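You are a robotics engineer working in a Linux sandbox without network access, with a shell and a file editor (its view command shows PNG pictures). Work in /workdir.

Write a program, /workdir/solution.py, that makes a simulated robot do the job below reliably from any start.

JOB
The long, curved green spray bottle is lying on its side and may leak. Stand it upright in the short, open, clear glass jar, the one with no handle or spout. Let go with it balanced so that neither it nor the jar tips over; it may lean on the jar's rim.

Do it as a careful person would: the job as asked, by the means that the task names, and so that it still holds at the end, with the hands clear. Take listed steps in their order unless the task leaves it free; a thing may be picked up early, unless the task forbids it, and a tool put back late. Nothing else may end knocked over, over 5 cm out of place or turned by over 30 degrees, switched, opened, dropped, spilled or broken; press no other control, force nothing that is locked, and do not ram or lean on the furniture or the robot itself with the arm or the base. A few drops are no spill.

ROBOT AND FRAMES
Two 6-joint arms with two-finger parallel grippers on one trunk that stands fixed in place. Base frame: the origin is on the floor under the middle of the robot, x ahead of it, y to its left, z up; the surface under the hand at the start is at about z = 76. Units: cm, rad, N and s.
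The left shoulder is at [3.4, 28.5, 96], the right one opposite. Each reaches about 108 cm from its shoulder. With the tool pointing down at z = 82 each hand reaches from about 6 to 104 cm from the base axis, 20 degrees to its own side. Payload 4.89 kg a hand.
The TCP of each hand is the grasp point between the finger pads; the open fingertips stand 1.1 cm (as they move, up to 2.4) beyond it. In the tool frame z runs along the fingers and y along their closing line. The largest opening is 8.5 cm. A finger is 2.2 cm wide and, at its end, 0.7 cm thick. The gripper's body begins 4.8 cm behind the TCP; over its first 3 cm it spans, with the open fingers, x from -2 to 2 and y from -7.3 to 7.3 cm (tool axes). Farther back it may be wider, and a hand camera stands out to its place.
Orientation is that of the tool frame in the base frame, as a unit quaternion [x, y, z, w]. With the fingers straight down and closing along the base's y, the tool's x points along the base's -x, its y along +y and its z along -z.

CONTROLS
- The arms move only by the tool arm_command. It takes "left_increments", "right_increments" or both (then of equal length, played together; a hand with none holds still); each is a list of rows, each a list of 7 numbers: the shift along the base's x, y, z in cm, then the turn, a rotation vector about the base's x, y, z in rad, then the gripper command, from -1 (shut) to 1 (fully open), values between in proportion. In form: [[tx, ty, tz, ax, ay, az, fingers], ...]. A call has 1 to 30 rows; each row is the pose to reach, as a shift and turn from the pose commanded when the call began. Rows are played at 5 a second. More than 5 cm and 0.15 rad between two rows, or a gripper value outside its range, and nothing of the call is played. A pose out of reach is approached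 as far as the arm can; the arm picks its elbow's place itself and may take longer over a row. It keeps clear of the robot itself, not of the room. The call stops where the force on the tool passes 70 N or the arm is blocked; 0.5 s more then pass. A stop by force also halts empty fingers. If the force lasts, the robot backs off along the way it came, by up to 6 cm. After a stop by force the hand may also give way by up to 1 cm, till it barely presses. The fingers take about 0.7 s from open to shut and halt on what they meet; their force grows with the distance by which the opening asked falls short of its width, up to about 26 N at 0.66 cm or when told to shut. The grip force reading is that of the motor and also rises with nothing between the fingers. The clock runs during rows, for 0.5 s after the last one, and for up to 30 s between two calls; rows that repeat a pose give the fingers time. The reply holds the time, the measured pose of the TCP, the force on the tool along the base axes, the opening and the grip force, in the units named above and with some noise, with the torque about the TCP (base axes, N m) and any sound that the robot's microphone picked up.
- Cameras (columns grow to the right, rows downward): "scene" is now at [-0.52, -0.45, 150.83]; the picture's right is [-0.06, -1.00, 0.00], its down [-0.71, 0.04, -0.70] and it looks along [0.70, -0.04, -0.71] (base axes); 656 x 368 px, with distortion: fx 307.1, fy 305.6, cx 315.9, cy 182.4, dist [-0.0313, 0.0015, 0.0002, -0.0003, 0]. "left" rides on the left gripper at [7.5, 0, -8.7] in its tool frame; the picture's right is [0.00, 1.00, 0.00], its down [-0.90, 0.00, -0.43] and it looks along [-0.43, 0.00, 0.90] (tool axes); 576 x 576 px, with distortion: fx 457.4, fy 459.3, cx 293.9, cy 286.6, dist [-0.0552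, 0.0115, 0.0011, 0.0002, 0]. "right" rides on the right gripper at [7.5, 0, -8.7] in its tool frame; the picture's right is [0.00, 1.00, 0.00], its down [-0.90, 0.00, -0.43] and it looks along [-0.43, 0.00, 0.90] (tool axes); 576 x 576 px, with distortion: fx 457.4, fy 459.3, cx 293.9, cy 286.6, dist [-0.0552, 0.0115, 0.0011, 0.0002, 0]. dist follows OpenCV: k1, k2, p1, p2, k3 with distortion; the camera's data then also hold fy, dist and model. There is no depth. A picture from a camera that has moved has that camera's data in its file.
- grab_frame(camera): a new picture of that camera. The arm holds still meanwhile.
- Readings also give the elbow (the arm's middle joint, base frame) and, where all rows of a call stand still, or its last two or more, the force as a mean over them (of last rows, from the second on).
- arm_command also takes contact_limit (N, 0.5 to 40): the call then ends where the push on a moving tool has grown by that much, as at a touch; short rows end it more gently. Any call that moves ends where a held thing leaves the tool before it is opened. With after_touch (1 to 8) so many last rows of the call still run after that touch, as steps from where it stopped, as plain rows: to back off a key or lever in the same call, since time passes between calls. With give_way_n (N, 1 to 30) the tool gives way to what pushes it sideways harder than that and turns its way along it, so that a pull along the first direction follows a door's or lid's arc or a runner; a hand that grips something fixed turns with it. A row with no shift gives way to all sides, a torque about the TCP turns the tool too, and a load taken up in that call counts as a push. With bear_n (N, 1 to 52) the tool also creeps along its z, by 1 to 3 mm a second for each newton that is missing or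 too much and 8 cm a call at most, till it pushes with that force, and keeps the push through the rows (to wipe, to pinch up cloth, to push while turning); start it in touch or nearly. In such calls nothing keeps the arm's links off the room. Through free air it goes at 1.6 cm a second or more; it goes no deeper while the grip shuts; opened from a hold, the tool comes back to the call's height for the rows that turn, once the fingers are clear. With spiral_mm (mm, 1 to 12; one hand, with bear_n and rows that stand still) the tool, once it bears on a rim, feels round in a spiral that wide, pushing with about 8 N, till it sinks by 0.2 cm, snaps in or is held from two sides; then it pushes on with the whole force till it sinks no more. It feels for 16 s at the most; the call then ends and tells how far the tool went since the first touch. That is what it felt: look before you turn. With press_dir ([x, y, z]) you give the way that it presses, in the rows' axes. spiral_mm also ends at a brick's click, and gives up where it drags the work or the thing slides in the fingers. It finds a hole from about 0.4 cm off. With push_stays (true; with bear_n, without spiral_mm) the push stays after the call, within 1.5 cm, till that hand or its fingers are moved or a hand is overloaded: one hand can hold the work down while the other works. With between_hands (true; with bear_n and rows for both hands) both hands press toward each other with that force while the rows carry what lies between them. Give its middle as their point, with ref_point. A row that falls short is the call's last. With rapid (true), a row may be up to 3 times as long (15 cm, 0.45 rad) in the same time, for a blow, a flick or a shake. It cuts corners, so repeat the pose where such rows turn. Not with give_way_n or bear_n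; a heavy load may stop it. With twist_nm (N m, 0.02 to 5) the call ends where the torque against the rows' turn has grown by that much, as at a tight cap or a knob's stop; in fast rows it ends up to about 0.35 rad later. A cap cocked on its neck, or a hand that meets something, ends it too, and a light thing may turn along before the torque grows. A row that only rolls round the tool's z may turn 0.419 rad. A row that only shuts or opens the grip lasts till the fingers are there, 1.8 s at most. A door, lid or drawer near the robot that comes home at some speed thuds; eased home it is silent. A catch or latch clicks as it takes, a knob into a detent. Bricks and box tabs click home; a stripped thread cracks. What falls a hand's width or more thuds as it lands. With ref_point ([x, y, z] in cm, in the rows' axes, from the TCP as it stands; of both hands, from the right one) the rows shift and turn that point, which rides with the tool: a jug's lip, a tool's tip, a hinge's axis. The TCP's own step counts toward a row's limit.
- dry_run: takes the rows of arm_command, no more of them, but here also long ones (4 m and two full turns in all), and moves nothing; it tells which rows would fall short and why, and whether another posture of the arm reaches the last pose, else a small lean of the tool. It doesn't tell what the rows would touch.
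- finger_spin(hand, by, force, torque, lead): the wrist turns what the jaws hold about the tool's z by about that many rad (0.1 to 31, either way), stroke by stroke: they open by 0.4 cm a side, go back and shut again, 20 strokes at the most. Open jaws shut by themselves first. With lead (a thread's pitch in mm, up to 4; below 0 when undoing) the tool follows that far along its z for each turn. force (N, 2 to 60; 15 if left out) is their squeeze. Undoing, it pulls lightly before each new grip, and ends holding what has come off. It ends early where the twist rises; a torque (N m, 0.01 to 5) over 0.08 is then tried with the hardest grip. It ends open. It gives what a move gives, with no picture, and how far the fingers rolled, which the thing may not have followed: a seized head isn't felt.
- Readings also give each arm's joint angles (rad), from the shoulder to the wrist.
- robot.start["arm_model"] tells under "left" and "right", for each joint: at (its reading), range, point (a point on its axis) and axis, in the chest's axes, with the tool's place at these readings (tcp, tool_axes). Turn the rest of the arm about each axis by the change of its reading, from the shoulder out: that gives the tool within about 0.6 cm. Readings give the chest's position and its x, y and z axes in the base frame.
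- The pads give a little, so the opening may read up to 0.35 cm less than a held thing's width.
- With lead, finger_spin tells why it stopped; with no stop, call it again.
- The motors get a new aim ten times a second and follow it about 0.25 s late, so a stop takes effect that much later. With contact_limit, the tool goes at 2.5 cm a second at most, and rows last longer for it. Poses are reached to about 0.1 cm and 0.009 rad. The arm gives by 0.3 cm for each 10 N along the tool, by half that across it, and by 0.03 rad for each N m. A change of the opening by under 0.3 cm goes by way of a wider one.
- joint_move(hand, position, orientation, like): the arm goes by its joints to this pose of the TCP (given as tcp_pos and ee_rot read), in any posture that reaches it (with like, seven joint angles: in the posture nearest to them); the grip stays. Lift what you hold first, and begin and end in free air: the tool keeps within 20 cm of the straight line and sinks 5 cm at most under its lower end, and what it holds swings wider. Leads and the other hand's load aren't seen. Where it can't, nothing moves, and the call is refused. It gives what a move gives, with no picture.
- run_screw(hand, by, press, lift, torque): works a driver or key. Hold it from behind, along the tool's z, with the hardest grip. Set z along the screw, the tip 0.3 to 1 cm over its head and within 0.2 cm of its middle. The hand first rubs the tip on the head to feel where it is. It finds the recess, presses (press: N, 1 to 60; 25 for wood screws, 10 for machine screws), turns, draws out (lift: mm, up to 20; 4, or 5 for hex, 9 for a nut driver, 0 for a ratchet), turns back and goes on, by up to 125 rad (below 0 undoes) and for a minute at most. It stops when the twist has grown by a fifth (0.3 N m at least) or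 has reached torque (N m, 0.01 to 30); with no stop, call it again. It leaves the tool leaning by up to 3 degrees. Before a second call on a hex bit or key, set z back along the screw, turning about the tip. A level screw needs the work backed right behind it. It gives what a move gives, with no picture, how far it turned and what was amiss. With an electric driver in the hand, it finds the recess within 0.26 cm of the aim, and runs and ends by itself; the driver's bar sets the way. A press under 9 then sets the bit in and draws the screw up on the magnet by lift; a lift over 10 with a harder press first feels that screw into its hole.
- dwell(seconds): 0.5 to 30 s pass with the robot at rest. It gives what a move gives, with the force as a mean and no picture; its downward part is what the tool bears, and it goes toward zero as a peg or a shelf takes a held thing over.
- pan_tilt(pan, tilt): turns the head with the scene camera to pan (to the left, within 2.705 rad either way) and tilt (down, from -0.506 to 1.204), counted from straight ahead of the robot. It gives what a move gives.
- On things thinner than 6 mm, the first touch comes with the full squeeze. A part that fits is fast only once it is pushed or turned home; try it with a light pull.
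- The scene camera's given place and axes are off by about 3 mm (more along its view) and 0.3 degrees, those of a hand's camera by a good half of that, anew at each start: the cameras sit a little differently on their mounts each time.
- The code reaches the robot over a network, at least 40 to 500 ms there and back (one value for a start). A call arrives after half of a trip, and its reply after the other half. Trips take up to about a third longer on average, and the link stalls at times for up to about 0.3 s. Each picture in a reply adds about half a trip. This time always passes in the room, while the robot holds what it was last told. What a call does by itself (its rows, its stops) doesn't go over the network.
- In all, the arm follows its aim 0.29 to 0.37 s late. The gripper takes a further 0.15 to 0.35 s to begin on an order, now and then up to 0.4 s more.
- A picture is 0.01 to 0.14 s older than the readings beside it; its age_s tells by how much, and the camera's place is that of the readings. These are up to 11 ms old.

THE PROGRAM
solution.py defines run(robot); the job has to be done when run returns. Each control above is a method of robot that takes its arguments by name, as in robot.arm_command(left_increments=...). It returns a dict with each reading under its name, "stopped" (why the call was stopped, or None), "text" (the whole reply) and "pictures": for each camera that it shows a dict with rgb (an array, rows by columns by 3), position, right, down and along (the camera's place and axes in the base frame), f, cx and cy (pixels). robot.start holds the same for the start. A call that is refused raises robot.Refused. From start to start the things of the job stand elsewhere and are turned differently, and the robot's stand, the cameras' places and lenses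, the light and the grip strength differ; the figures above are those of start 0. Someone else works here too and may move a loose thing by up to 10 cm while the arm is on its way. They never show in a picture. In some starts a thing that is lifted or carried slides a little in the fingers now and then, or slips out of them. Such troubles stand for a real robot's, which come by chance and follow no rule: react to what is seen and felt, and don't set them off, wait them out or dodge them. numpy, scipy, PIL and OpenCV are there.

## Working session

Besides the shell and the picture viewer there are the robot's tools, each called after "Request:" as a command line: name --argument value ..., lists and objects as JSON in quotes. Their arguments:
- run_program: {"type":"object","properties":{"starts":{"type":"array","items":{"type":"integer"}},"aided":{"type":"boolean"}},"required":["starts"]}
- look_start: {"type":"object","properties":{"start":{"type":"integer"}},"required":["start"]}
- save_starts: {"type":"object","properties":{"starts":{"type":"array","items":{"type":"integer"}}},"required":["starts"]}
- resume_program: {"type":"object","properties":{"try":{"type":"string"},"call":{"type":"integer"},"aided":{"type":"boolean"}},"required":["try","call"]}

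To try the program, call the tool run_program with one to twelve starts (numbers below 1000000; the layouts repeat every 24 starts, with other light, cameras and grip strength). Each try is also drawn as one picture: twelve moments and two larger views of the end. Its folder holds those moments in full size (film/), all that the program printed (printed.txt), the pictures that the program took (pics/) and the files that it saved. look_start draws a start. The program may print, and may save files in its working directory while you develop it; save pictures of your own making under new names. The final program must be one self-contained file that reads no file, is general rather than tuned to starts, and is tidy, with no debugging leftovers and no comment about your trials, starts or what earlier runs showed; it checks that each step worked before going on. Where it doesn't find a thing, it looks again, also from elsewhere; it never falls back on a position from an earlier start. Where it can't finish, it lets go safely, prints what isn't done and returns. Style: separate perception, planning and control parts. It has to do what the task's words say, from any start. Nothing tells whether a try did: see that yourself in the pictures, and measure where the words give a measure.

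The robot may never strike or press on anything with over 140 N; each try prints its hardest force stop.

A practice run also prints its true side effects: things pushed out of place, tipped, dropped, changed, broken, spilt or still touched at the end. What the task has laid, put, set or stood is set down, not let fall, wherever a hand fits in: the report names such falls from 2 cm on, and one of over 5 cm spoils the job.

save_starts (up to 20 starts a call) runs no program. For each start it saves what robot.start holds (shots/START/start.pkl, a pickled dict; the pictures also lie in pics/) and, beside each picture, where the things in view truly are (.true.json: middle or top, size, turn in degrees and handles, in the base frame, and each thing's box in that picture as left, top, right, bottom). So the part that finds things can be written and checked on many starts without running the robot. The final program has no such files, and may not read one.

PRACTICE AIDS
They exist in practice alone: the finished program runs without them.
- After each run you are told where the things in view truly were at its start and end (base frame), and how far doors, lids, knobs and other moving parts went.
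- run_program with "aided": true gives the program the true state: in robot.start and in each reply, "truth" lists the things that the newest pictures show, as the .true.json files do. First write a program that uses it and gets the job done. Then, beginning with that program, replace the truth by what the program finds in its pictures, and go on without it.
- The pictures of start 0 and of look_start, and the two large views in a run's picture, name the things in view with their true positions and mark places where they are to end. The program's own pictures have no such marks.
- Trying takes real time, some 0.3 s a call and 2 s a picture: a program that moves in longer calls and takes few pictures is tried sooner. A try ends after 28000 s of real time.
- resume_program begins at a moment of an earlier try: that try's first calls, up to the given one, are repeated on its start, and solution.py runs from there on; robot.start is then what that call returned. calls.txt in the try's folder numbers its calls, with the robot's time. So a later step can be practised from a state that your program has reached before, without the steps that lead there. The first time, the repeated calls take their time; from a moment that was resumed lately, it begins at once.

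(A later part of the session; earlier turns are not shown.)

View /workdir/pics/a.png

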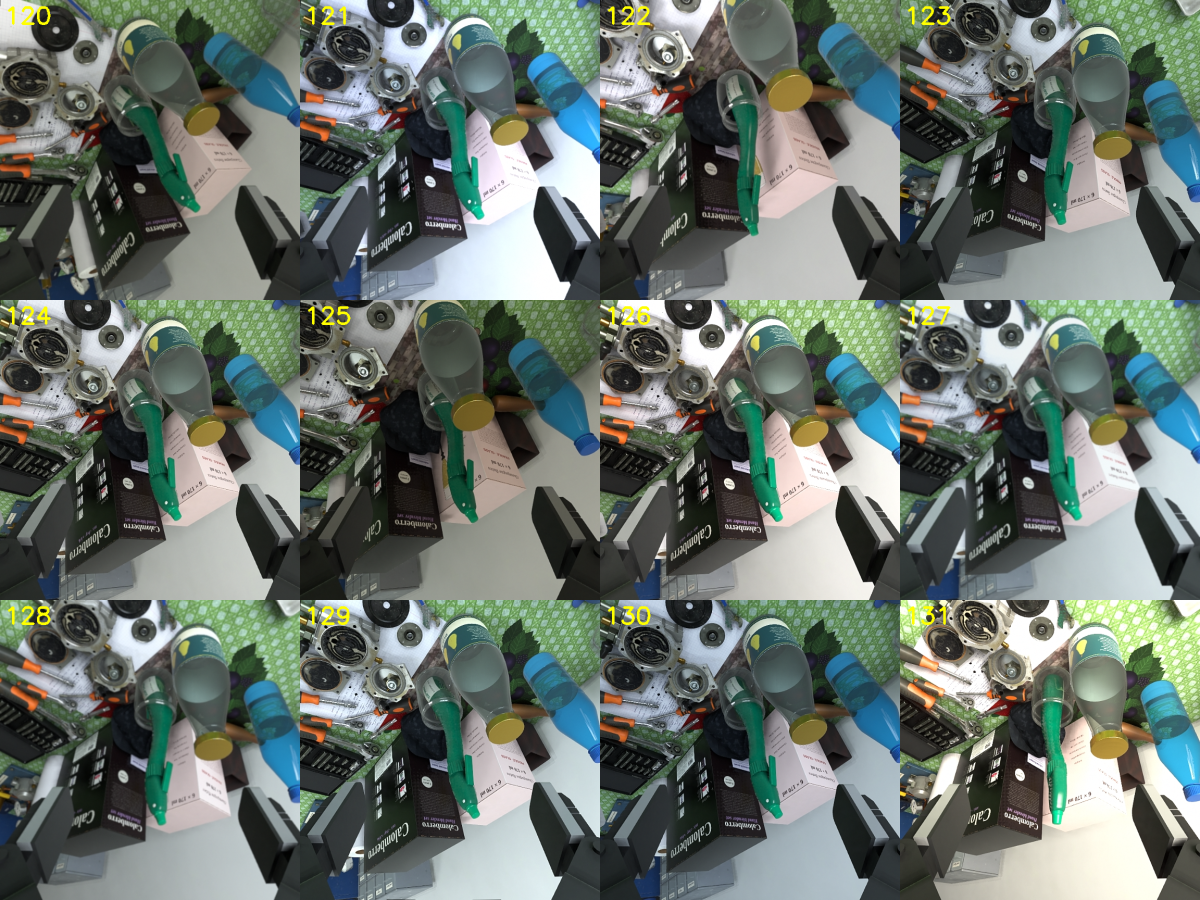

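Request:
run_program --starts '[132,133,134,135,136,137,138,139,140,141,142,143]'

```text
start 132: the program ran to its end; ended at 153 s after 65 calls; force stops 0; side effects: none; picture: runs/022_start132/film.png
truly, at the start (base frame, cm): spray bottle middle [54.7, 8.7, 77.8], turned 122.0 degrees; glass jar middle [90.4, -14.2, 81.6], turned -90.0 degrees; spray trigger middle [61.4, 2.4, 77.4], turned to -0.0 degrees (shut 0.0, open 16.0); jar lid middle [73.0, 20.0, 76.7], turned -90.0 degrees; spinner handle middle [68.5, -29.4, 77.2], turned 100.0 degrees; worn sealing ring middle [69.2, -22.8, 76.9], turned -90.0 degrees; reducer body middle [69.7, -13.8, 78.3], turned -90.0 degrees; reducer cover middle [69.6, -22.9, 76.6], turned -90.0 degrees; twist lid middle [89.3, -2.5, 101.3], turned -60.0 degrees; sheet of squared paper middle [75.2, -18.4, 76.0], its own corners [[64.9, -1.9, 76.0], [64.9, -34.9, 76.0], [85.5, -34.9, 76.0], [85.5, -1.9, 76.0]], 100% lying open; washing tray middle [69.0, 46.0, 80.5], turned -88.0 degrees; blue-striped spanner middle [75.8, 0.1, 76.3], turned -90.0 degrees; small ratchet middle [74.9, -34.6, 77.1], turned -164.0 degrees; small socket middle [76.7, -28.1, 76.6], turned 100.0 degrees
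truly, at the end (base frame, cm): spray bottle middle [90.3, -14.0, 92.8], turned -152.0 degrees; glass jar middle [90.4, -14.2, 81.6], turned -90.0 degrees; twist lid middle [89.3, -2.5, 101.3], turned -60.0 degrees; spray trigger middle [90.7, -11.6, 101.7], turned to -0.0 degrees (shut 0.0, open 16.0); reducer body middle [69.7, -13.8, 78.3], turned -90.0 degrees; worn sealing ring middle [69.2, -22.8, 76.9], turned -90.0 degrees; reducer cover middle [69.6, -22.9, 76.6], turned -90.0 degrees; valve housing middle [80.7, -18.5, 79.3], turned -90.0 degrees; juice bottle middle [89.3, -2.5, 88.8], turned -60.0 degrees; sheet of squared paper middle [75.2, -18.4, 76.0], its own corners [[64.9, -1.9, 76.0], [64.9, -34.9, 76.0], [85.5, -34.9, 76.0], [85.5, -1.9, 76.0]], 100% lying open; spinner handle middle [68.5, -29.4, 77.2], turned 100.0 degrees; tar flake middle [76.8, -25.1, 76.1], turned -90.0 degrees; small socket middle [76.7, -28.1, 76.6], turned 100.0 degrees; worn diaphragm middle [74.7, -4.9, 76.1], turned -90.0 degrees; nut middle [80.5, -7.5, 76.4], turned -90.0 degrees; small ratchet reverse lever middle [78.8, -32.6, 77.4], turned to 25.0 degrees (shut -25.0, open 25.0)
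truly, parts that move: spray trigger turns from 0 (shut) to 16 (open) degrees: -0 at the start, -0 to -0 on the way, -0 at the end; dial turns from 0 (shut) to 355 (open) degrees: 0 at the start, 0 to 0 on the way, 0 at the end; blender box lid turns from 0 (shut) to 150 (open) degrees: -0 at the start, -0 to -0 on the way, -0 at the end; champagne glass box lid turns from 0 (shut) to 150 (open) degrees: -0 at the start, -0 to -0 on the way, -0 at the end; small ratchet reverse lever turns from -25 (shut) to 25 (open) degrees: 25 at the start, 25 to 25 on the way, 25 at the end
Setback: the right arm was stopped in row 9 (right hand): the held thing left the tool; the commanded pose is now the measured one
Done: the bottle stands in the jar.

start 133: the program ran to its end; ended at 105 s after 43 calls; force stops 0; side effects: none; picture: runs/022_start133/film.png
truly, at the start (base frame, cm): spray bottle middle [49.7, 29.1, 77.8], turned 51.0 degrees; glass jar middle [100.4, 0.8, 81.6], turned -90.0 degrees; spinner handle middle [78.5, -14.4, 77.2], turned 100.0 degrees; worn sealing ring middle [79.2, -7.8, 76.9], turned -90.0 degrees; reducer cover middle [79.6, -7.9, 76.6], turned -90.0 degrees; long spline bit middle [76.8, -32.2, 77.4], turned -102.0 degrees; long spline bit middle [78.3, -32.5, 77.4], turned -102.0 degrees; spray trigger middle [45.9, 20.7, 77.4], turned to -0.0 degrees (shut 0.0, open 16.0); small ratchet middle [84.9, -19.6, 77.1], turned -164.0 degrees; long hex bit middle [79.8, -32.7, 77.4], turned -102.0 degrees; big ratchet middle [86.3, -24.4, 77.8], turned 177.0 degrees; reducer body middle [79.7, 1.2, 78.3], turned -90.0 degrees; long hex bit middle [81.4, -33.1, 77.4], turned -102.0 degrees
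truly, at the end (base frame, cm): spray bottle middle [100.6, 1.0, 92.8], turned -133.0 degrees; glass jar middle [100.4, 0.8, 81.6], turned -90.0 degrees; twist lid middle [99.4, 12.5, 101.3], turned -60.0 degrees; spray trigger middle [100.9, 3.4, 101.7], turned to -0.0 degrees (shut 0.0, open 16.0); reducer body middle [79.7, 1.2, 78.3], turned -90.0 degrees; worn sealing ring middle [79.2, -7.8, 76.9], turned -90.0 degrees; reducer cover middle [79.6, -7.9, 76.6], turned -90.0 degrees; valve housing middle [90.7, -3.5, 79.3], turned -90.0 degrees; spinner handle middle [78.5, -14.4, 77.2], turned 100.0 degrees; sheet of squared paper middle [85.2, -3.4, 76.0], its own corners [[74.9, 13.1, 76.0], [74.9, -19.9, 76.0], [95.5, -19.9, 76.0], [95.5, 13.1, 76.0]], 100% lying open; juice bottle middle [99.4, 12.5, 88.8], turned -60.0 degrees; tar flake middle [86.8, -10.1, 76.1], turned -90.0 degrees; small socket middle [86.7, -13.1, 76.6], turned 100.0 degrees; worn diaphragm middle [84.7, 10.1, 76.1], turned -90.0 degrees; small ratchet reverse lever middle [88.8, -17.6, 77.4], turned to 25.0 degrees (shut -25.0, open 25.0); small ratchet middle [84.9, -19.6, 77.1], turned -164.0 degrees
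truly, parts that move: spray trigger turns from 0 (shut) to 16 (open) degrees: -0 at the start, -0 to -0 on the way, -0 at the end; blender box lid turns from 0 (shut) to 150 (open) degrees: -0 at the start, -0 to -0 on the way, -0 at the end; small ratchet reverse lever turns from -25 (shut) to 25 (open) degrees: 25 at the start, 25 to 25 on the way, 25 at the end; small ratchet release button slides from 0 (shut) to 3 (open) mm: -0 at the start, -0 to -0 on the way, -0 at the end; champagne glass box lid turns from 0 (shut) to 150 (open) degrees: -0 at the start, -0 to -0 on the way, -0 at the end
Done: the bottle stands in the jar.

start 134: the program ran to its end; ended at 102 s after 41 calls; force stops 0; side effects: none; picture: runs/022_start134/film.png
truly, at the start (base frame, cm): spray bottle middle [47.9, 7.1, 77.8], turned -59.0 degrees; glass jar middle [95.4, -4.2, 81.6], turned -90.0 degrees; spinner handle middle [73.5, -19.4, 77.2], turned 100.0 degrees; spray trigger middle [41.2, 13.5, 77.4], turned to -0.0 degrees (shut 0.0, open 16.0); long spline bit middle [71.8, -37.2, 77.4], turned -102.0 degrees; long spline bit middle [73.3, -37.5, 77.4], turned -102.0 degrees; long hex bit middle [74.8, -37.7, 77.4], turned -102.0 degrees
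truly, at the end (base frame, cm): spray bottle middle [95.5, -3.9, 92.8], turned -175.0 degrees; glass jar middle [95.4, -4.2, 81.6], turned -90.0 degrees; twist lid middle [94.4, 7.5, 101.3], turned -60.0 degrees; spray trigger middle [95.7, -1.5, 101.7], turned to -0.0 degrees (shut 0.0, open 16.0); reducer body middle [74.7, -3.8, 78.3], turned -90.0 degrees; worn sealing ring middle [74.2, -12.8, 76.9], turned -90.0 degrees; reducer cover middle [74.6, -12.9, 76.6], turned -90.0 degrees; juice bottle middle [94.4, 7.5, 88.8], turned -60.0 degrees; valve housing middle [85.7, -8.5, 79.3], turned -90.0 degrees; sheet of squared paper middle [80.2, -8.4, 76.0], its own corners [[69.9, 8.1, 76.0], [69.9, -24.9, 76.0], [90.5, -24.9, 76.0], [90.5, 8.1, 76.0]], 100% lying open; spinner handle middle [73.5, -19.4, 77.2], turned 100.0 degrees; tar flake middle [81.8, -15.1, 76.1], turned -90.0 degrees; small socket middle [81.7, -18.1, 76.6], turned 100.0 degrees; worn diaphragm middle [79.7, 5.1, 76.1], turned -90.0 degrees; nut middle [85.5, 2.5, 76.4], turned -90.0 degrees; small ratchet reverse lever middle [83.8, -22.6, 77.4], turned to 25.0 degrees (shut -25.0, open 25.0)
truly, parts that move: spray trigger turns from 0 (shut) to 16 (open) degrees: -0 at the start, -0 to -0 on the way, -0 at the end; blender box lid turns from 0 (shut) to 150 (open) degrees: -0 at the start, -0 to -0 on the way, -0 at the end; small ratchet reverse lever turns from -25 (shut) to 25 (open) degrees: 25 at the start, 25 to 25 on the way, 25 at the end; small ratchet release button slides from 0 (shut) to 3 (open) mm: -0 at the start, -0 to -0 on the way, -0 at the end; champagne glass box lid turns from 0 (shut) to 150 (open) degrees: -0 at the start, -0 to -0 on the way, -0 at the end
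Done: the bottle stands in the jar.

start 135: the program ran to its end; ended at 103 s after 41 calls; force stops 0; side effects: none; picture: runs/022_start135/film.png
truly, at the start (base frame, cm): spray bottle middle [56.4, -6.7, 77.8], turned -53.0 degrees; glass jar middle [100.5, 5.8, 81.6], turned -90.0 degrees
truly, at the end (base frame, cm): spray bottle middle [100.3, 6.0, 92.8], turned -131.0 degrees; glass jar middle [100.5, 5.8, 81.6], turned -90.0 degrees; twist lid middle [99.4, 17.5, 101.3], turned -60.0 degrees; spray trigger middle [100.5, 8.4, 101.7], turned to -0.0 degrees (shut 0.0, open 16.0); reducer body middle [79.7, 6.2, 78.3], turned -90.0 degrees; worn sealing ring middle [79.2, -2.8, 76.9], turned -90.0 degrees; reducer cover middle [79.6, -2.9, 76.6], turned -90.0 degrees; valve housing middle [90.7, 1.5, 79.3], turned -90.0 degrees; juice bottle middle [99.4, 17.5, 88.8], turned -60.0 degrees; sheet of squared paper middle [85.2, 1.6, 76.0], its own corners [[74.9, 18.1, 76.0], [74.9, -14.9, 76.0], [95.5, -14.9, 76.0], [95.5, 18.1, 76.0]], 100% lying open; spinner handle middle [78.5, -9.4, 77.2], turned 100.0 degrees; tar flake middle [86.8, -5.1, 76.1], turned -90.0 degrees; small socket middle [86.7, -8.1, 76.6], turned 100.0 degrees; worn diaphragm middle [84.7, 15.1, 76.1], turned -90.0 degrees; nut middle [90.6, 12.5, 76.4], turned -90.0 degrees; small ratchet reverse lever middle [88.8, -12.6, 77.4], turned to 25.0 degrees (shut -25.0, open 25.0)
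truly, parts that move: blender box lid turns from 0 (shut) to 150 (open) degrees: -0 at the start, -0 to -0 on the way, -0 at the end; small ratchet reverse lever turns from -25 (shut) to 25 (open) degrees: 25 at the start, 25 to 25 on the way, 25 at the end; small ratchet release button slides from 0 (shut) to 3 (open) mm: -0 at the start, -0 to -0 on the way, -0 at the end; spray trigger turns from 0 (shut) to 16 (open) degrees: -0 at the start, -0 to -0 on the way, -0 at the end; champagne glass box lid turns from 0 (shut) to 150 (open) degrees: -0 at the start, -0 to -0 on the way, -0 at the end
Done: the bottle stands in the jar.

start 136: the program ran to its end; ended at 100 s after 42 calls; force stops 0; side effects: none; picture: runs/022_start136/film.png
truly, at the start (base frame, cm): spray bottle middle [48.8, 14.6, 77.8], turned -101.0 degrees; glass jar middle [100.4, 0.8, 81.6], turned -90.0 degrees; spray trigger middle [48.2, 23.8, 77.4], turned to -0.0 degrees (shut 0.0, open 16.0); jar lid middle [83.0, 35.0, 76.7], turned -90.0 degrees; twist lid middle [99.4, 12.5, 101.3], turned -60.0 degrees; spinner handle middle [78.5, -14.4, 77.2], turned 100.0 degrees; blue-striped spanner middle [85.8, 15.1, 76.3], turned -90.0 degrees; worn diaphragm middle [84.7, 10.1, 76.1], turned -90.0 degrees; worn sealing ring middle [79.2, -7.8, 76.9], turned -90.0 degrees; reducer cover middle [79.6, -7.9, 76.6], turned -90.0 degrees; long spline bit middle [76.8, -32.2, 77.4], turned -102.0 degrees; reducer body middle [79.7, 1.2, 78.3], turned -90.0 degrees; long spline bit middle [78.3, -32.5, 77.4], turned -102.0 degrees; juice bottle middle [99.4, 12.5, 88.8], turned -60.0 degrees
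truly, at the end (base frame, cm): spray bottle middle [100.7, 0.9, 92.8], turned -154.0 degrees; glass jar middle [100.4, 0.8, 81.6], turned -90.0 degrees; twist lid middle [99.4, 12.5, 101.3], turned -60.0 degrees; spray trigger middle [101.1, 3.3, 101.7], turned to -0.0 degrees (shut 0.0, open 16.0); reducer body middle [79.7, 1.2, 78.3], turned -90.0 degrees; worn sealing ring middle [79.2, -7.8, 76.9], turned -90.0 degrees; reducer cover middle [79.6, -7.9, 76.6], turned -90.0 degrees; valve housing middle [90.7, -3.5, 79.3], turned -90.0 degrees; sheet of squared paper middle [85.2, -3.4, 76.0], its own corners [[74.9, 13.1, 76.0], [74.9, -19.9, 76.0], [95.5, -19.9, 76.0], [95.5, 13.1, 76.0]], 100% lying open; spinner handle middle [78.5, -14.4, 77.2], turned 100.0 degrees; juice bottle middle [99.4, 12.5, 88.8], turned -60.0 degrees; tar flake middle [86.8, -10.1, 76.1], turned -90.0 degrees; small socket middle [86.7, -13.1, 76.6], turned 100.0 degrees; worn diaphragm middle [84.7, 10.1, 76.1], turned -90.0 degrees; small ratchet reverse lever middle [88.8, -17.6, 77.4], turned to 25.0 degrees (shut -25.0, open 25.0); nut middle [90.5, 7.5, 76.4], turned -90.0 degrees
truly, parts that move: spray trigger turns from 0 (shut) to 16 (open) degrees: -0 at the start, -0 to -0 on the way, -0 at the end; blender box lid turns from 0 (shut) to 150 (open) degrees: -0 at the start, -0 to -0 on the way, -0 at the end; small ratchet reverse lever turns from -25 (shut) to 25 (open) degrees: 25 at the start, 25 to 25 on the way, 25 at the end; small ratchet release button slides from 0 (shut) to 3 (open) mm: -0 at the start, -0 to -0 on the way, -0 at the end; champagne glass box lid turns from 0 (shut) to 150 (open) degrees: -0 at the start, -0 to -0 on the way, -0 at the end
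Done: the bottle stands in the jar.

start 137: the program ran to its end; ended at 211 s after 86 calls; force stops 0; side effects: none; picture: runs/022_start137/film.png
truly, at the start (base frame, cm): spray bottle middle [54.5, 8.2, 77.8], turned 80.0 degrees; glass jar middle [95.4, -9.2, 81.6], turned -90.0 degrees; spray trigger middle [55.3, -1.0, 77.4], turned to -0.0 degrees (shut 0.0, open 16.0); spinner handle middle [73.5, -24.4, 77.2], turned 100.0 degrees; jar lid middle [78.0, 25.0, 76.7], turned -90.0 degrees; worn sealing ring middle [74.2, -17.8, 76.9], turned -90.0 degrees; reducer body middle [74.7, -8.8, 78.3], turned -90.0 degrees; reducer cover middle [74.6, -17.9, 76.6], turned -90.0 degrees
truly, at the end (base frame, cm): spray bottle middle [95.6, -9.4, 92.8], turned -153.0 degrees; glass jar middle [95.5, -9.2, 81.6], turned -91.0 degrees; twist lid middle [94.3, 2.6, 101.3], turned -60.0 degrees; spray trigger middle [96.0, -7.0, 101.7], turned to -0.0 degrees (shut 0.0, open 16.0); reducer body middle [74.7, -8.8, 78.3], turned -90.0 degrees; worn sealing ring middle [74.2, -17.8, 76.9], turned -90.0 degrees; reducer cover middle [74.6, -17.9, 76.6], turned -90.0 degrees; valve housing middle [85.7, -13.5, 79.3], turned -90.0 degrees; juice bottle middle [94.3, 2.6, 88.8], turned -60.0 degrees; spinner handle middle [73.5, -24.4, 77.2], turned 100.0 degrees; sheet of squared paper middle [80.2, -13.4, 76.0], its own corners [[69.9, 3.1, 76.0], [69.9, -29.9, 76.0], [90.5, -29.9, 76.0], [90.5, 3.1, 76.0]], 100% lying open; tar flake middle [81.8, -20.1, 76.1], turned -90.0 degrees; small socket middle [81.7, -23.1, 76.6], turned 100.0 degrees; worn diaphragm middle [79.7, 0.1, 76.1], turned -90.0 degrees; small ratchet reverse lever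 middle [83.9, -27.6, 77.4], turned to 25.0 degrees (shut -25.0, open 25.0); small ratchet middle [79.9, -29.6, 77.1], turned -164.0 degrees
truly, parts that move: spray trigger turns from 0 (shut) to 16 (open) degrees: -0 at the start, -0 to -0 on the way, -0 at the end; blender box lid turns from 0 (shut) to 150 (open) degrees: -0 at the start, -0 to -0 on the way, -0 at the end; small ratchet reverse lever turns from -25 (shut) to 25 (open) degrees: 25 at the start, 25 to 25 on the way, 25 at the end; small ratchet release button slides from 0 (shut) to 3 (open) mm: -0 at the start, -0 to -0 on the way, -0 at the end; champagne glass box lid turns from 0 (shut) to 150 (open) degrees: -0 at the start, -0 to -0 on the way, -0 at the end
Setback: the right arm was stopped in row 8 (right hand): the held thing left the tool; the commanded pose is now the measured one
Setback: the right arm was stopped in row 9 (right hand): the held thing left the tool; the commanded pose is now the measured one
Done: the bottle stands in the jar.

start 138: the program ran to its end; ended at 148 s after 68 calls; force stops 0; side effects: none; picture: runs/022_start138/film.png
truly, at the start (base frame, cm): spray bottle middle [47.5, -18.3, 77.8], turned -77.0 degrees; glass jar middle [95.4, -4.2, 81.6], turned -90.0 degrees; spray trigger middle [43.2, -10.2, 77.4], turned to -0.0 degrees (shut 0.0, open 16.0)
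truly, at the end (base frame, cm): spray bottle middle [95.5, -4.4, 92.8], turned -60.0 degrees; glass jar middle [95.4, -4.2, 81.6], turned -90.0 degrees; twist lid middle [94.3, 7.6, 101.3], turned -60.0 degrees; spray trigger middle [96.5, -6.6, 101.7], turned to -0.0 degrees (shut 0.0, open 16.0); reducer body middle [74.7, -3.8, 78.3], turned -90.0 degrees; juice bottle middle [94.3, 7.6, 88.8], turned -60.0 degrees; worn sealing ring middle [74.2, -12.8, 76.9], turned -90.0 degrees; reducer cover middle [74.6, -12.9, 76.6], turned -90.0 degrees; valve housing middle [85.7, -8.5, 79.3], turned -90.0 degrees; sheet of squared paper middle [80.2, -8.4, 76.0], its own corners [[69.9, 8.1, 76.0], [69.9, -24.9, 76.0], [90.5, -24.9, 76.0], [90.5, 8.1, 76.0]], 100% lying open; spinner handle middle [73.5, -19.4, 77.2], turned 100.0 degrees; worn diaphragm middle [79.7, 5.1, 76.1], turned -90.0 degrees; tar flake middle [81.8, -15.1, 76.1], turned -90.0 degrees; nut middle [85.5, 2.5, 76.4], turned -90.0 degrees; small socket middle [81.7, -18.1, 76.6], turned 100.0 degrees; diaphragm plate middle [85.5, 2.5, 76.1], turned -90.0 degrees
truly, parts that move: spray trigger turns from 0 (shut) to 16 (open) degrees: -0 at the start, -0 to -0 on the way, -0 at the end; blender box lid turns from 0 (shut) to 150 (open) degrees: -0 at the start, -0 to -0 on the way, -0 at the end; small ratchet reverse lever turns from -25 (shut) to 25 (open) degrees: 25 at the start, 25 to 25 on the way, 25 at the end; small ratchet release button slides from 0 (shut) to 3 (open) mm: -0 at the start, -0 to -0 on the way, -0 at the end; champagne glass box lid turns from 0 (shut) to 150 (open) degrees: -0 at the start, -0 to -0 on the way, -0 at the end
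Setback: the right arm was stopped in row 9 (right hand): the held thing left the tool; the commanded pose is now the measured one
Done: the bottle stands in the jar.

start 139: the program ran to its end; ended at 173 s after 65 calls; force stops 0; side effects: none; picture: runs/022_start139/film.png
truly, at the start (base frame, cm): spray bottle middle [52.0, -17.7, 77.8], turned -122.0 degrees; glass jar middle [100.4, -4.2, 81.6], turned -90.0 degrees; long spline bit middle [76.8, -37.2, 77.4], turned -102.0 degrees; long spline bit middle [78.3, -37.5, 77.4], turned -102.0 degrees; long hex bit middle [79.8, -37.7, 77.4], turned -102.0 degrees; spray trigger middle [54.7, -8.9, 77.4], turned to -0.0 degrees (shut 0.0, open 16.0); long hex bit middle [81.4, -38.1, 77.4], turned -102.0 degrees; spinner handle middle [78.5, -19.4, 77.2], turned 100.0 degrees; bit case catch middle [80.6, -55.5, 78.5], turned to -0.0 degrees (shut 0.0, open 25.0); long star bit middle [85.1, -38.9, 77.4], turned -102.0 degrees; bit case lid middle [83.1, -49.8, 77.2], turned to 180.0 degrees (shut 0.0, open 180.0); big ratchet middle [86.3, -29.4, 77.8], turned 177.0 degrees; bit case middle [85.6, -38.4, 77.0], turned -102.0 degrees; long star bit middle [86.7, -39.2, 77.4], turned -102.0 degrees
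truly, at the end (base frame, cm): spray bottle middle [100.7, -4.0, 92.8], turned -122.0 degrees; glass jar middle [100.4, -4.2, 81.6], turned -90.0 degrees; twist lid middle [99.4, 7.5, 101.3], turned -60.0 degrees; spray trigger middle [100.9, -1.6, 101.7], turned to -0.0 degrees (shut 0.0, open 16.0); reducer body middle [79.7, -3.8, 78.3], turned -90.0 degrees; worn sealing ring middle [79.2, -12.8, 76.9], turned -90.0 degrees; reducer cover middle [79.6, -12.9, 76.6], turned -90.0 degrees; valve housing middle [90.7, -8.5, 79.3], turned -90.0 degrees; sheet of squared paper middle [85.2, -8.4, 76.0], its own corners [[74.9, 8.1, 76.0], [74.9, -24.9, 76.0], [95.5, -24.9, 76.0], [95.5, 8.1, 76.0]], 100% lying open; spinner handle middle [78.5, -19.4, 77.2], turned 100.0 degrees; juice bottle middle [99.4, 7.5, 88.8], turned -60.0 degrees; tar flake middle [86.8, -15.1, 76.1], turned -90.0 degrees; small socket middle [86.7, -18.1, 76.6], turned 100.0 degrees; worn diaphragm middle [84.7, 5.1, 76.1], turned -90.0 degrees; nut middle [90.5, 2.5, 76.4], turned -90.0 degrees; small ratchet reverse lever middle [88.8, -22.6, 77.4], turned to 25.0 degrees (shut -25.0, open 25.0)
truly, parts that move: spray trigger turns from 0 (shut) to 16 (open) degrees: -0 at the start, -0 to -0 on the way, -0 at the end; bit case catch turns from 0 (shut) to 25 (open) degrees: -0 at the start, -0 to -0 on the way, -0 at the end; bit case lid turns from 0 (shut) to 180 (open) degrees: 180 at the start, 180 to 180 on the way, 180 at the end; blender box lid turns from 0 (shut) to 150 (open) degrees: -0 at the start, -0 to -0 on the way, -0 at the end; small ratchet reverse lever turns from -25 (shut) to 25 (open) degrees: 25 at the start, 25 to 25 on the way, 25 at the end; small ratchet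 release button slides from 0 (shut) to 3 (open) mm: -0 at the start, -0 to -0 on the way, -0 at the end; champagne glass box lid turns from 0 (shut) to 150 (open) degrees: -0 at the start, -0 to -0 on the way, -0 at the end
Setback: the right arm was stopped in row 9 (right hand): the held thing left the tool; the commanded pose is now the measured one
Done: the bottle stands in the jar.

start 140: the program ran to its end; ended at 100 s after 50 calls; force stops 0; side effects: sprayer does not stay where it was left; picture: runs/022_start140/film.png
truly, at the start (base frame, cm): spray bottle middle [48.7, 0.9, 77.8], turned 120.0 degrees; glass jar middle [101.6, -3.9, 81.7], turned 61.0 degrees; twist lid middle [94.4, 12.5, 101.3], turned -60.0 degrees; jar lid middle [78.0, 35.0, 76.7], turned -90.0 degrees; long spline bit middle [71.8, -32.2, 77.4], turned -102.0 degrees; spinner handle middle [73.5, -14.4, 77.2], turned 100.0 degrees; long spline bit middle [73.3, -32.5, 77.4], turned -102.0 degrees; spray trigger middle [55.2, -5.7, 77.4], turned to -0.0 degrees (shut 0.0, open 16.0); long hex bit middle [74.8, -32.7, 77.4], turned -102.0 degrees
truly, at the end (base frame, cm): spray bottle middle [100.4, -8.1, 95.4], turned 83.0 degrees; glass jar middle [101.5, -3.2, 81.9], turned 61.0 degrees; twist lid middle [94.4, 12.5, 101.3], turned -60.0 degrees; spray trigger middle [100.8, -10.2, 104.4], turned to -0.0 degrees (shut 0.0, open 16.0); blender box lid middle [101.5, -27.8, 105.1], turned to -0.0 degrees (shut 0.0, open 150.0); juice bottle middle [94.4, 12.5, 88.8], turned -60.0 degrees; valve housing middle [85.7, -3.5, 79.3], turned -90.0 degrees; water bottle cap middle [115.2, 16.4, 102.3], turned -90.0 degrees; worn sealing ring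 middle [74.2, -7.8, 76.9], turned -90.0 degrees; reducer body middle [74.7, 1.2, 78.3], turned -90.0 degrees; reducer cover middle [74.6, -7.9, 76.6], turned -90.0 degrees; tar flake middle [80.0, -8.8, 76.1], turned -90.0 degrees; small socket middle [81.7, -13.1, 76.6], turned 100.0 degrees; tar flake middle [81.8, -10.1, 76.1], turned -90.0 degrees; spinner handle middle [73.5, -14.4, 77.2], turned 100.0 degrees; sheet of squared paper middle [80.2, -3.4, 76.0], its own corners [[69.9, 13.1, 76.0], [69.9, -19.9, 76.0], [90.5, -19.9, 76.0], [90.5, 13.1, 76.0]], 100% lying open
truly, parts that move: spray trigger turns from 0 (shut) to 16 (open) degrees: -0 at the start, -0 to -0 on the way, -0 at the end; blender box lid turns from 0 (shut) to 150 (open) degrees: -0 at the start, -0 to -0 on the way, -0 at the end; small ratchet reverse lever turns from -25 (shut) to 25 (open) degrees: 25 at the start, 25 to 25 on the way, 25 at the end; small ratchet release button slides from 0 (shut) to 3 (open) mm: -0 at the start, -0 to -0 on the way, -0 at the end; big ratchet reverse lever turns from -25 (shut) to 25 (open) degrees: 25 at the start, 25 to 25 on the way, 25 at the end; champagne glass box lid turns from 0 (shut) to 150 (open) degrees: -0 at the start, -0 to -0 on the way, -0 at the end
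Done: the bottle stands in the jar.

start 141: the program ran to its end; ended at 101 s after 45 calls; force stops 0; side effects: none; picture: runs/022_start141/film.png
truly, at the start (base frame, cm): spray bottle middle [50.3, 23.5, 77.8], turned -61.0 degrees; glass jar middle [100.4, 0.8, 81.6], turned -90.0 degrees; spray trigger middle [43.9, 30.1, 77.4], turned to -0.0 degrees (shut 0.0, open 16.0); spinner handle middle [78.5, -14.4, 77.2], turned 100.0 degrees; jar lid middle [83.0, 35.0, 76.7], turned -90.0 degrees; long spline bit middle [76.8, -32.2, 77.4], turned -102.0 degrees; worn sealing ring middle [79.2, -7.8, 76.9], turned -90.0 degrees; long spline bit middle [78.3, -32.5, 77.4], turned -102.0 degrees; reducer cover middle [79.6, -7.9, 76.6], turned -90.0 degrees; long hex bit middle [79.8, -32.7, 77.4], turned -102.0 degrees; small ratchet middle [84.9, -19.6, 77.1], turned -164.0 degrees; big ratchet middle [86.3, -24.4, 77.8], turned 177.0 degrees; washing tray middle [79.0, 61.0, 80.5], turned -88.0 degrees; long hex bit middle [81.4, -33.1, 77.4], turned -102.0 degrees; reducer body middle [79.7, 1.2, 78.3], turned -90.0 degrees; small socket middle [86.7, -13.1, 76.6], turned 100.0 degrees
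truly, at the end (base frame, cm): spray bottle middle [100.3, 1.0, 92.8], turned -143.0 degrees; glass jar middle [100.4, 0.8, 81.6], turned -90.0 degrees; twist lid middle [99.4, 12.5, 101.3], turned -60.0 degrees; spray trigger middle [100.7, 3.4, 101.7], turned to -0.0 degrees (shut 0.0, open 16.0); reducer body middle [79.7, 1.2, 78.3], turned -90.0 degrees; worn sealing ring middle [79.2, -7.8, 76.9], turned -90.0 degrees; reducer cover middle [79.6, -7.9, 76.6], turned -90.0 degrees; valve housing middle [90.7, -3.5, 79.3], turned -90.0 degrees; juice bottle middle [99.4, 12.5, 88.8], turned -60.0 degrees; sheet of squared paper middle [85.2, -3.4, 76.0], its own corners [[74.9, 13.1, 76.0], [74.9, -19.9, 76.0], [95.5, -19.9, 76.0], [95.5, 13.1, 76.0]], 100% lying open; spinner handle middle [78.5, -14.4, 77.2], turned 100.0 degrees; tar flake middle [86.8, -10.1, 76.1], turned -90.0 degrees; small socket middle [86.7, -13.1, 76.6], turned 100.0 degrees; worn diaphragm middle [84.7, 10.1, 76.1], turned -90.0 degrees; nut middle [90.5, 7.5, 76.4], turned -90.0 degrees; small ratchet reverse lever middle [88.8, -17.6, 77.4], turned to 25.0 degrees (shut -25.0, open 25.0)
truly, parts that move: spray trigger turns from 0 (shut) to 16 (open) degrees: -0 at the start, -0 to -0 on the way, -0 at the end; blender box lid turns from 0 (shut) to 150 (open) degrees: -0 at the start, -0 to -0 on the way, -0 at the end; small ratchet reverse lever turns from -25 (shut) to 25 (open) degrees: 25 at the start, 25 to 25 on the way, 25 at the end; small ratchet release button slides from 0 (shut) to 3 (open) mm: -0 at the start, -0 to -0 on the way, -0 at the end; champagne glass box lid turns from 0 (shut) to 150 (open) degrees: -0 at the start, -0 to -0 on the way, -0 at the end
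Done: the bottle stands in the jar.

start 142: the program ran to its end; ended at 99 s after 41 calls; force stops 0; side effects: none; picture: runs/022_start142/film.png
truly, at the start (base frame, cm): spray bottle middle [57.0, -13.5, 77.8], turned -94.0 degrees; glass jar middle [100.4, 0.8, 81.6], turned -90.0 degrees; spray trigger middle [55.3, -4.4, 77.4], turned to -0.0 degrees (shut 0.0, open 16.0)
truly, at the end (base frame, cm): spray bottle middle [100.5, 1.0, 92.8], turned -123.0 degrees; glass jar middle [100.4, 0.8, 81.6], turned -90.0 degrees; twist lid middle [99.4, 12.5, 101.3], turned -60.0 degrees; spray trigger middle [101.0, 3.4, 101.7], turned to -0.0 degrees (shut 0.0, open 16.0); reducer body middle [79.7, 1.2, 78.3], turned -90.0 degrees; worn sealing ring middle [79.2, -7.8, 76.9], turned -90.0 degrees; reducer cover middle [79.6, -7.9, 76.6], turned -90.0 degrees; valve housing middle [90.7, -3.5, 79.3], turned -90.0 degrees; sheet of squared paper middle [85.2, -3.4, 76.0], its own corners [[74.9, 13.1, 76.0], [74.9, -19.9, 76.0], [95.5, -19.9, 76.0], [95.5, 13.1, 76.0]], 100% lying open; spinner handle middle [78.5, -14.4, 77.2], turned 100.0 degrees; juice bottle middle [99.4, 12.5, 88.8], turned -60.0 degrees; small socket middle [86.7, -13.1, 76.6], turned 100.0 degrees; worn diaphragm middle [84.7, 10.1, 76.1], turned -90.0 degrees; nut middle [90.5, 7.5, 76.4], turned -90.0 degrees; small ratchet reverse lever middle [88.8, -17.6, 77.4], turned to 25.0 degrees (shut -25.0, open 25.0); small ratchet middle [84.9, -19.6, 77.1], turned -164.0 degrees
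truly, parts that move: spray trigger turns from 0 (shut) to 16 (open) degrees: -0 at the start, -0 to -0 on the way, -0 at the end; blender box lid turns from 0 (shut) to 150 (open) degrees: -0 at the start, -0 to -0 on the way, -0 at the end; small ratchet reverse lever turns from -25 (shut) to 25 (open) degrees: 25 at the start, 25 to 25 on the way, 25 at the end; small ratchet release button slides from 0 (shut) to 3 (open) mm: -0 at the start, -0 to -0 on the way, -0 at the end; champagne glass box lid turns from 0 (shut) to 150 (open) degrees: -0 at the start, -0 to -0 on the way, -0 at the end
Done: the bottle stands in the jar.

start 143: the program ran to its end; ended at 100 s after 45 calls; force stops 0; side effects: none; picture: runs/022_start143/film.png
truly, at the start (base frame, cm): spray bottle middle [48.7, 18.8, 77.8], turned 83.0 degrees; glass jar middle [95.4, -4.2, 81.6], turned -90.0 degrees; spinner handle middle [73.5, -19.4, 77.2], turned 100.0 degrees; worn sealing ring middle [74.2, -12.8, 76.9], turned -90.0 degrees; reducer cover middle [74.6, -12.9, 76.6], turned -90.0 degrees; reducer body middle [74.7, -3.8, 78.3], turned -90.0 degrees; spray trigger middle [49.9, 9.7, 77.4], turned to -0.0 degrees (shut 0.0, open 16.0)
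truly, at the end (base frame, cm): spray bottle middle [95.4, -4.0, 92.8], turned -120.0 degrees; glass jar middle [95.4, -4.2, 81.6], turned -90.0 degrees; twist lid middle [94.3, 7.6, 101.3], turned -60.0 degrees; spray trigger middle [95.6, -1.6, 101.7], turned to -0.0 degrees (shut 0.0, open 16.0); reducer body middle [74.7, -3.8, 78.3], turned -90.0 degrees; worn sealing ring middle [74.2, -12.8, 76.9], turned -90.0 degrees; reducer cover middle [74.6, -12.9, 76.6], turned -90.0 degrees; juice bottle middle [94.3, 7.6, 88.8], turned -60.0 degrees; valve housing middle [85.7, -8.5, 79.3], turned -90.0 degrees; sheet of squared paper middle [80.2, -8.4, 76.0], its own corners [[69.9, 8.1, 76.0], [69.9, -24.9, 76.0], [90.5, -24.9, 76.0], [90.5, 8.1, 76.0]], 100% lying open; spinner handle middle [73.5, -19.4, 77.2], turned 100.0 degrees; tar flake middle [81.8, -15.1, 76.1], turned -90.0 degrees; small socket middle [81.7, -18.1, 76.6], turned 100.0 degrees; worn diaphragm middle [79.7, 5.1, 76.1], turned -90.0 degrees; nut middle [85.5, 2.5, 76.4], turned -90.0 degrees; flat screwdriver middle [87.6, -17.0, 77.1], turned 48.0 degrees
truly, parts that move: spray trigger turns from 0 (shut) to 16 (open) degrees: -0 at the start, -0 to -0 on the way, -0 at the end; blender box lid turns from 0 (shut) to 150 (open) degrees: -0 at the start, -0 to -0 on the way, -0 at the end; small ratchet reverse lever turns from -25 (shut) to 25 (open) degrees: 25 at the start, 25 to 25 on the way, 25 at the end; small ratchet release button slides from 0 (shut) to 3 (open) mm: -0 at the start, -0 to -0 on the way, -0 at the end; champagne glass box lid turns from 0 (shut) to 150 (open) degrees: -0 at the start, -0 to -0 on the way, -0 at the end
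Done: the bottle stands in the jar.
```

```bash
cd /workdir && ls runs | tail -30 && ls runs/022_start140 runs/022_start140/pics && cat runs/022_start140/printed.txt && cat runs/022_start140/calls.txt | cut -c1-200
```

```text
019_start26
019_start33
019_start5
020_start36
020_start38
020_start42
021_start120
021_start121
021_start122
021_start123
021_start124
021_start125
021_start126
021_start127
021_start128
021_start129
021_start130
021_start131
022_start132
022_start133
022_start134
022_start135
022_start136
022_start137
022_start138
022_start139
022_start140
022_start141
022_start142
022_start143
runs/022_start140:
calls.txt
film
film.png
pics
printed.txt
solution.py

runs/022_start140/pics:
000_left.json
000_left.png
000_right.json
000_right.png
000_scene.json
000_scene.png
002_left.json
002_left.png
005_right.json
005_right.png
011_scene.json
011_scene.png
014_right.json
014_right.png
016_right.json
016_right.png
020_right.json
020_right.png
030_left.json
030_left.png
032_left.json
032_left.png
033_right.json
033_right.png
036_left.json
036_left.png
037_right.json
037_right.png
039_left.json
039_left.png
040_right.json
040_right.png
043_left.json
043_left.png
044_right.json
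044_right.png
046_left.json
046_left.png
047_right.json
047_right.png
050_left.json
050_left.png
051_right.json
051_right.png
055_left.json
055_left.png
056_right.json
056_right.png
063_left.json
063_left.png
064_right.json
064_right.png
Done: the bottle stands in the jar.
1 2.4 s arm_command
2 2.6 s grab_frame
3 5.4 s arm_command
4 5.6 s grab_frame
5 11.6 s arm_command
6 17.0 s arm_command
7 18.3 s pan_tilt
8 18.4 s grab_frame
9 24.6 s arm_command
10 24.8 s grab_frame
11 27.3 s arm_command
12 27.5 s grab_frame
13 28.7 s arm_command
14 32.1 s arm_command
15 32.3 s grab_frame
16 35.5 s arm_command
17 38.2 s arm_command
18 40.5 s arm_command
19 43.8 s arm_command
20 47.6 s arm_command
21 53.7 s arm_command
22 53.9 s grab_frame
23 56.5 s arm_command
24 56.6 s grab_frame
25 56.9 s grab_frame
26 63.8 s arm_command
27 64.0 s grab_frame
28 64.2 s grab_frame
29 65.7 s arm_command
30 65.8 s grab_frame
31 66.1 s grab_frame
32 72.0 s arm_command
33 72.1 s grab_frame
34 72.4 s grab_frame
35 75.3 s arm_command
36 75.5 s grab_frame
37 75.7 s grab_frame
38 80.0 s arm_command
39 80.2 s grab_frame
40 80.4 s grab_frame
41 85.2 s arm_command
42 87.3 s arm_command
43 87.5 s grab_frame
44 87.8 s grab_frame
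45 93.0 s arm_command
46 95.5 s arm_command
47 97.8 s arm_command
48 99.4 s dwell
49 99.6 s grab_frame
50 99.9 s grab_frame
```

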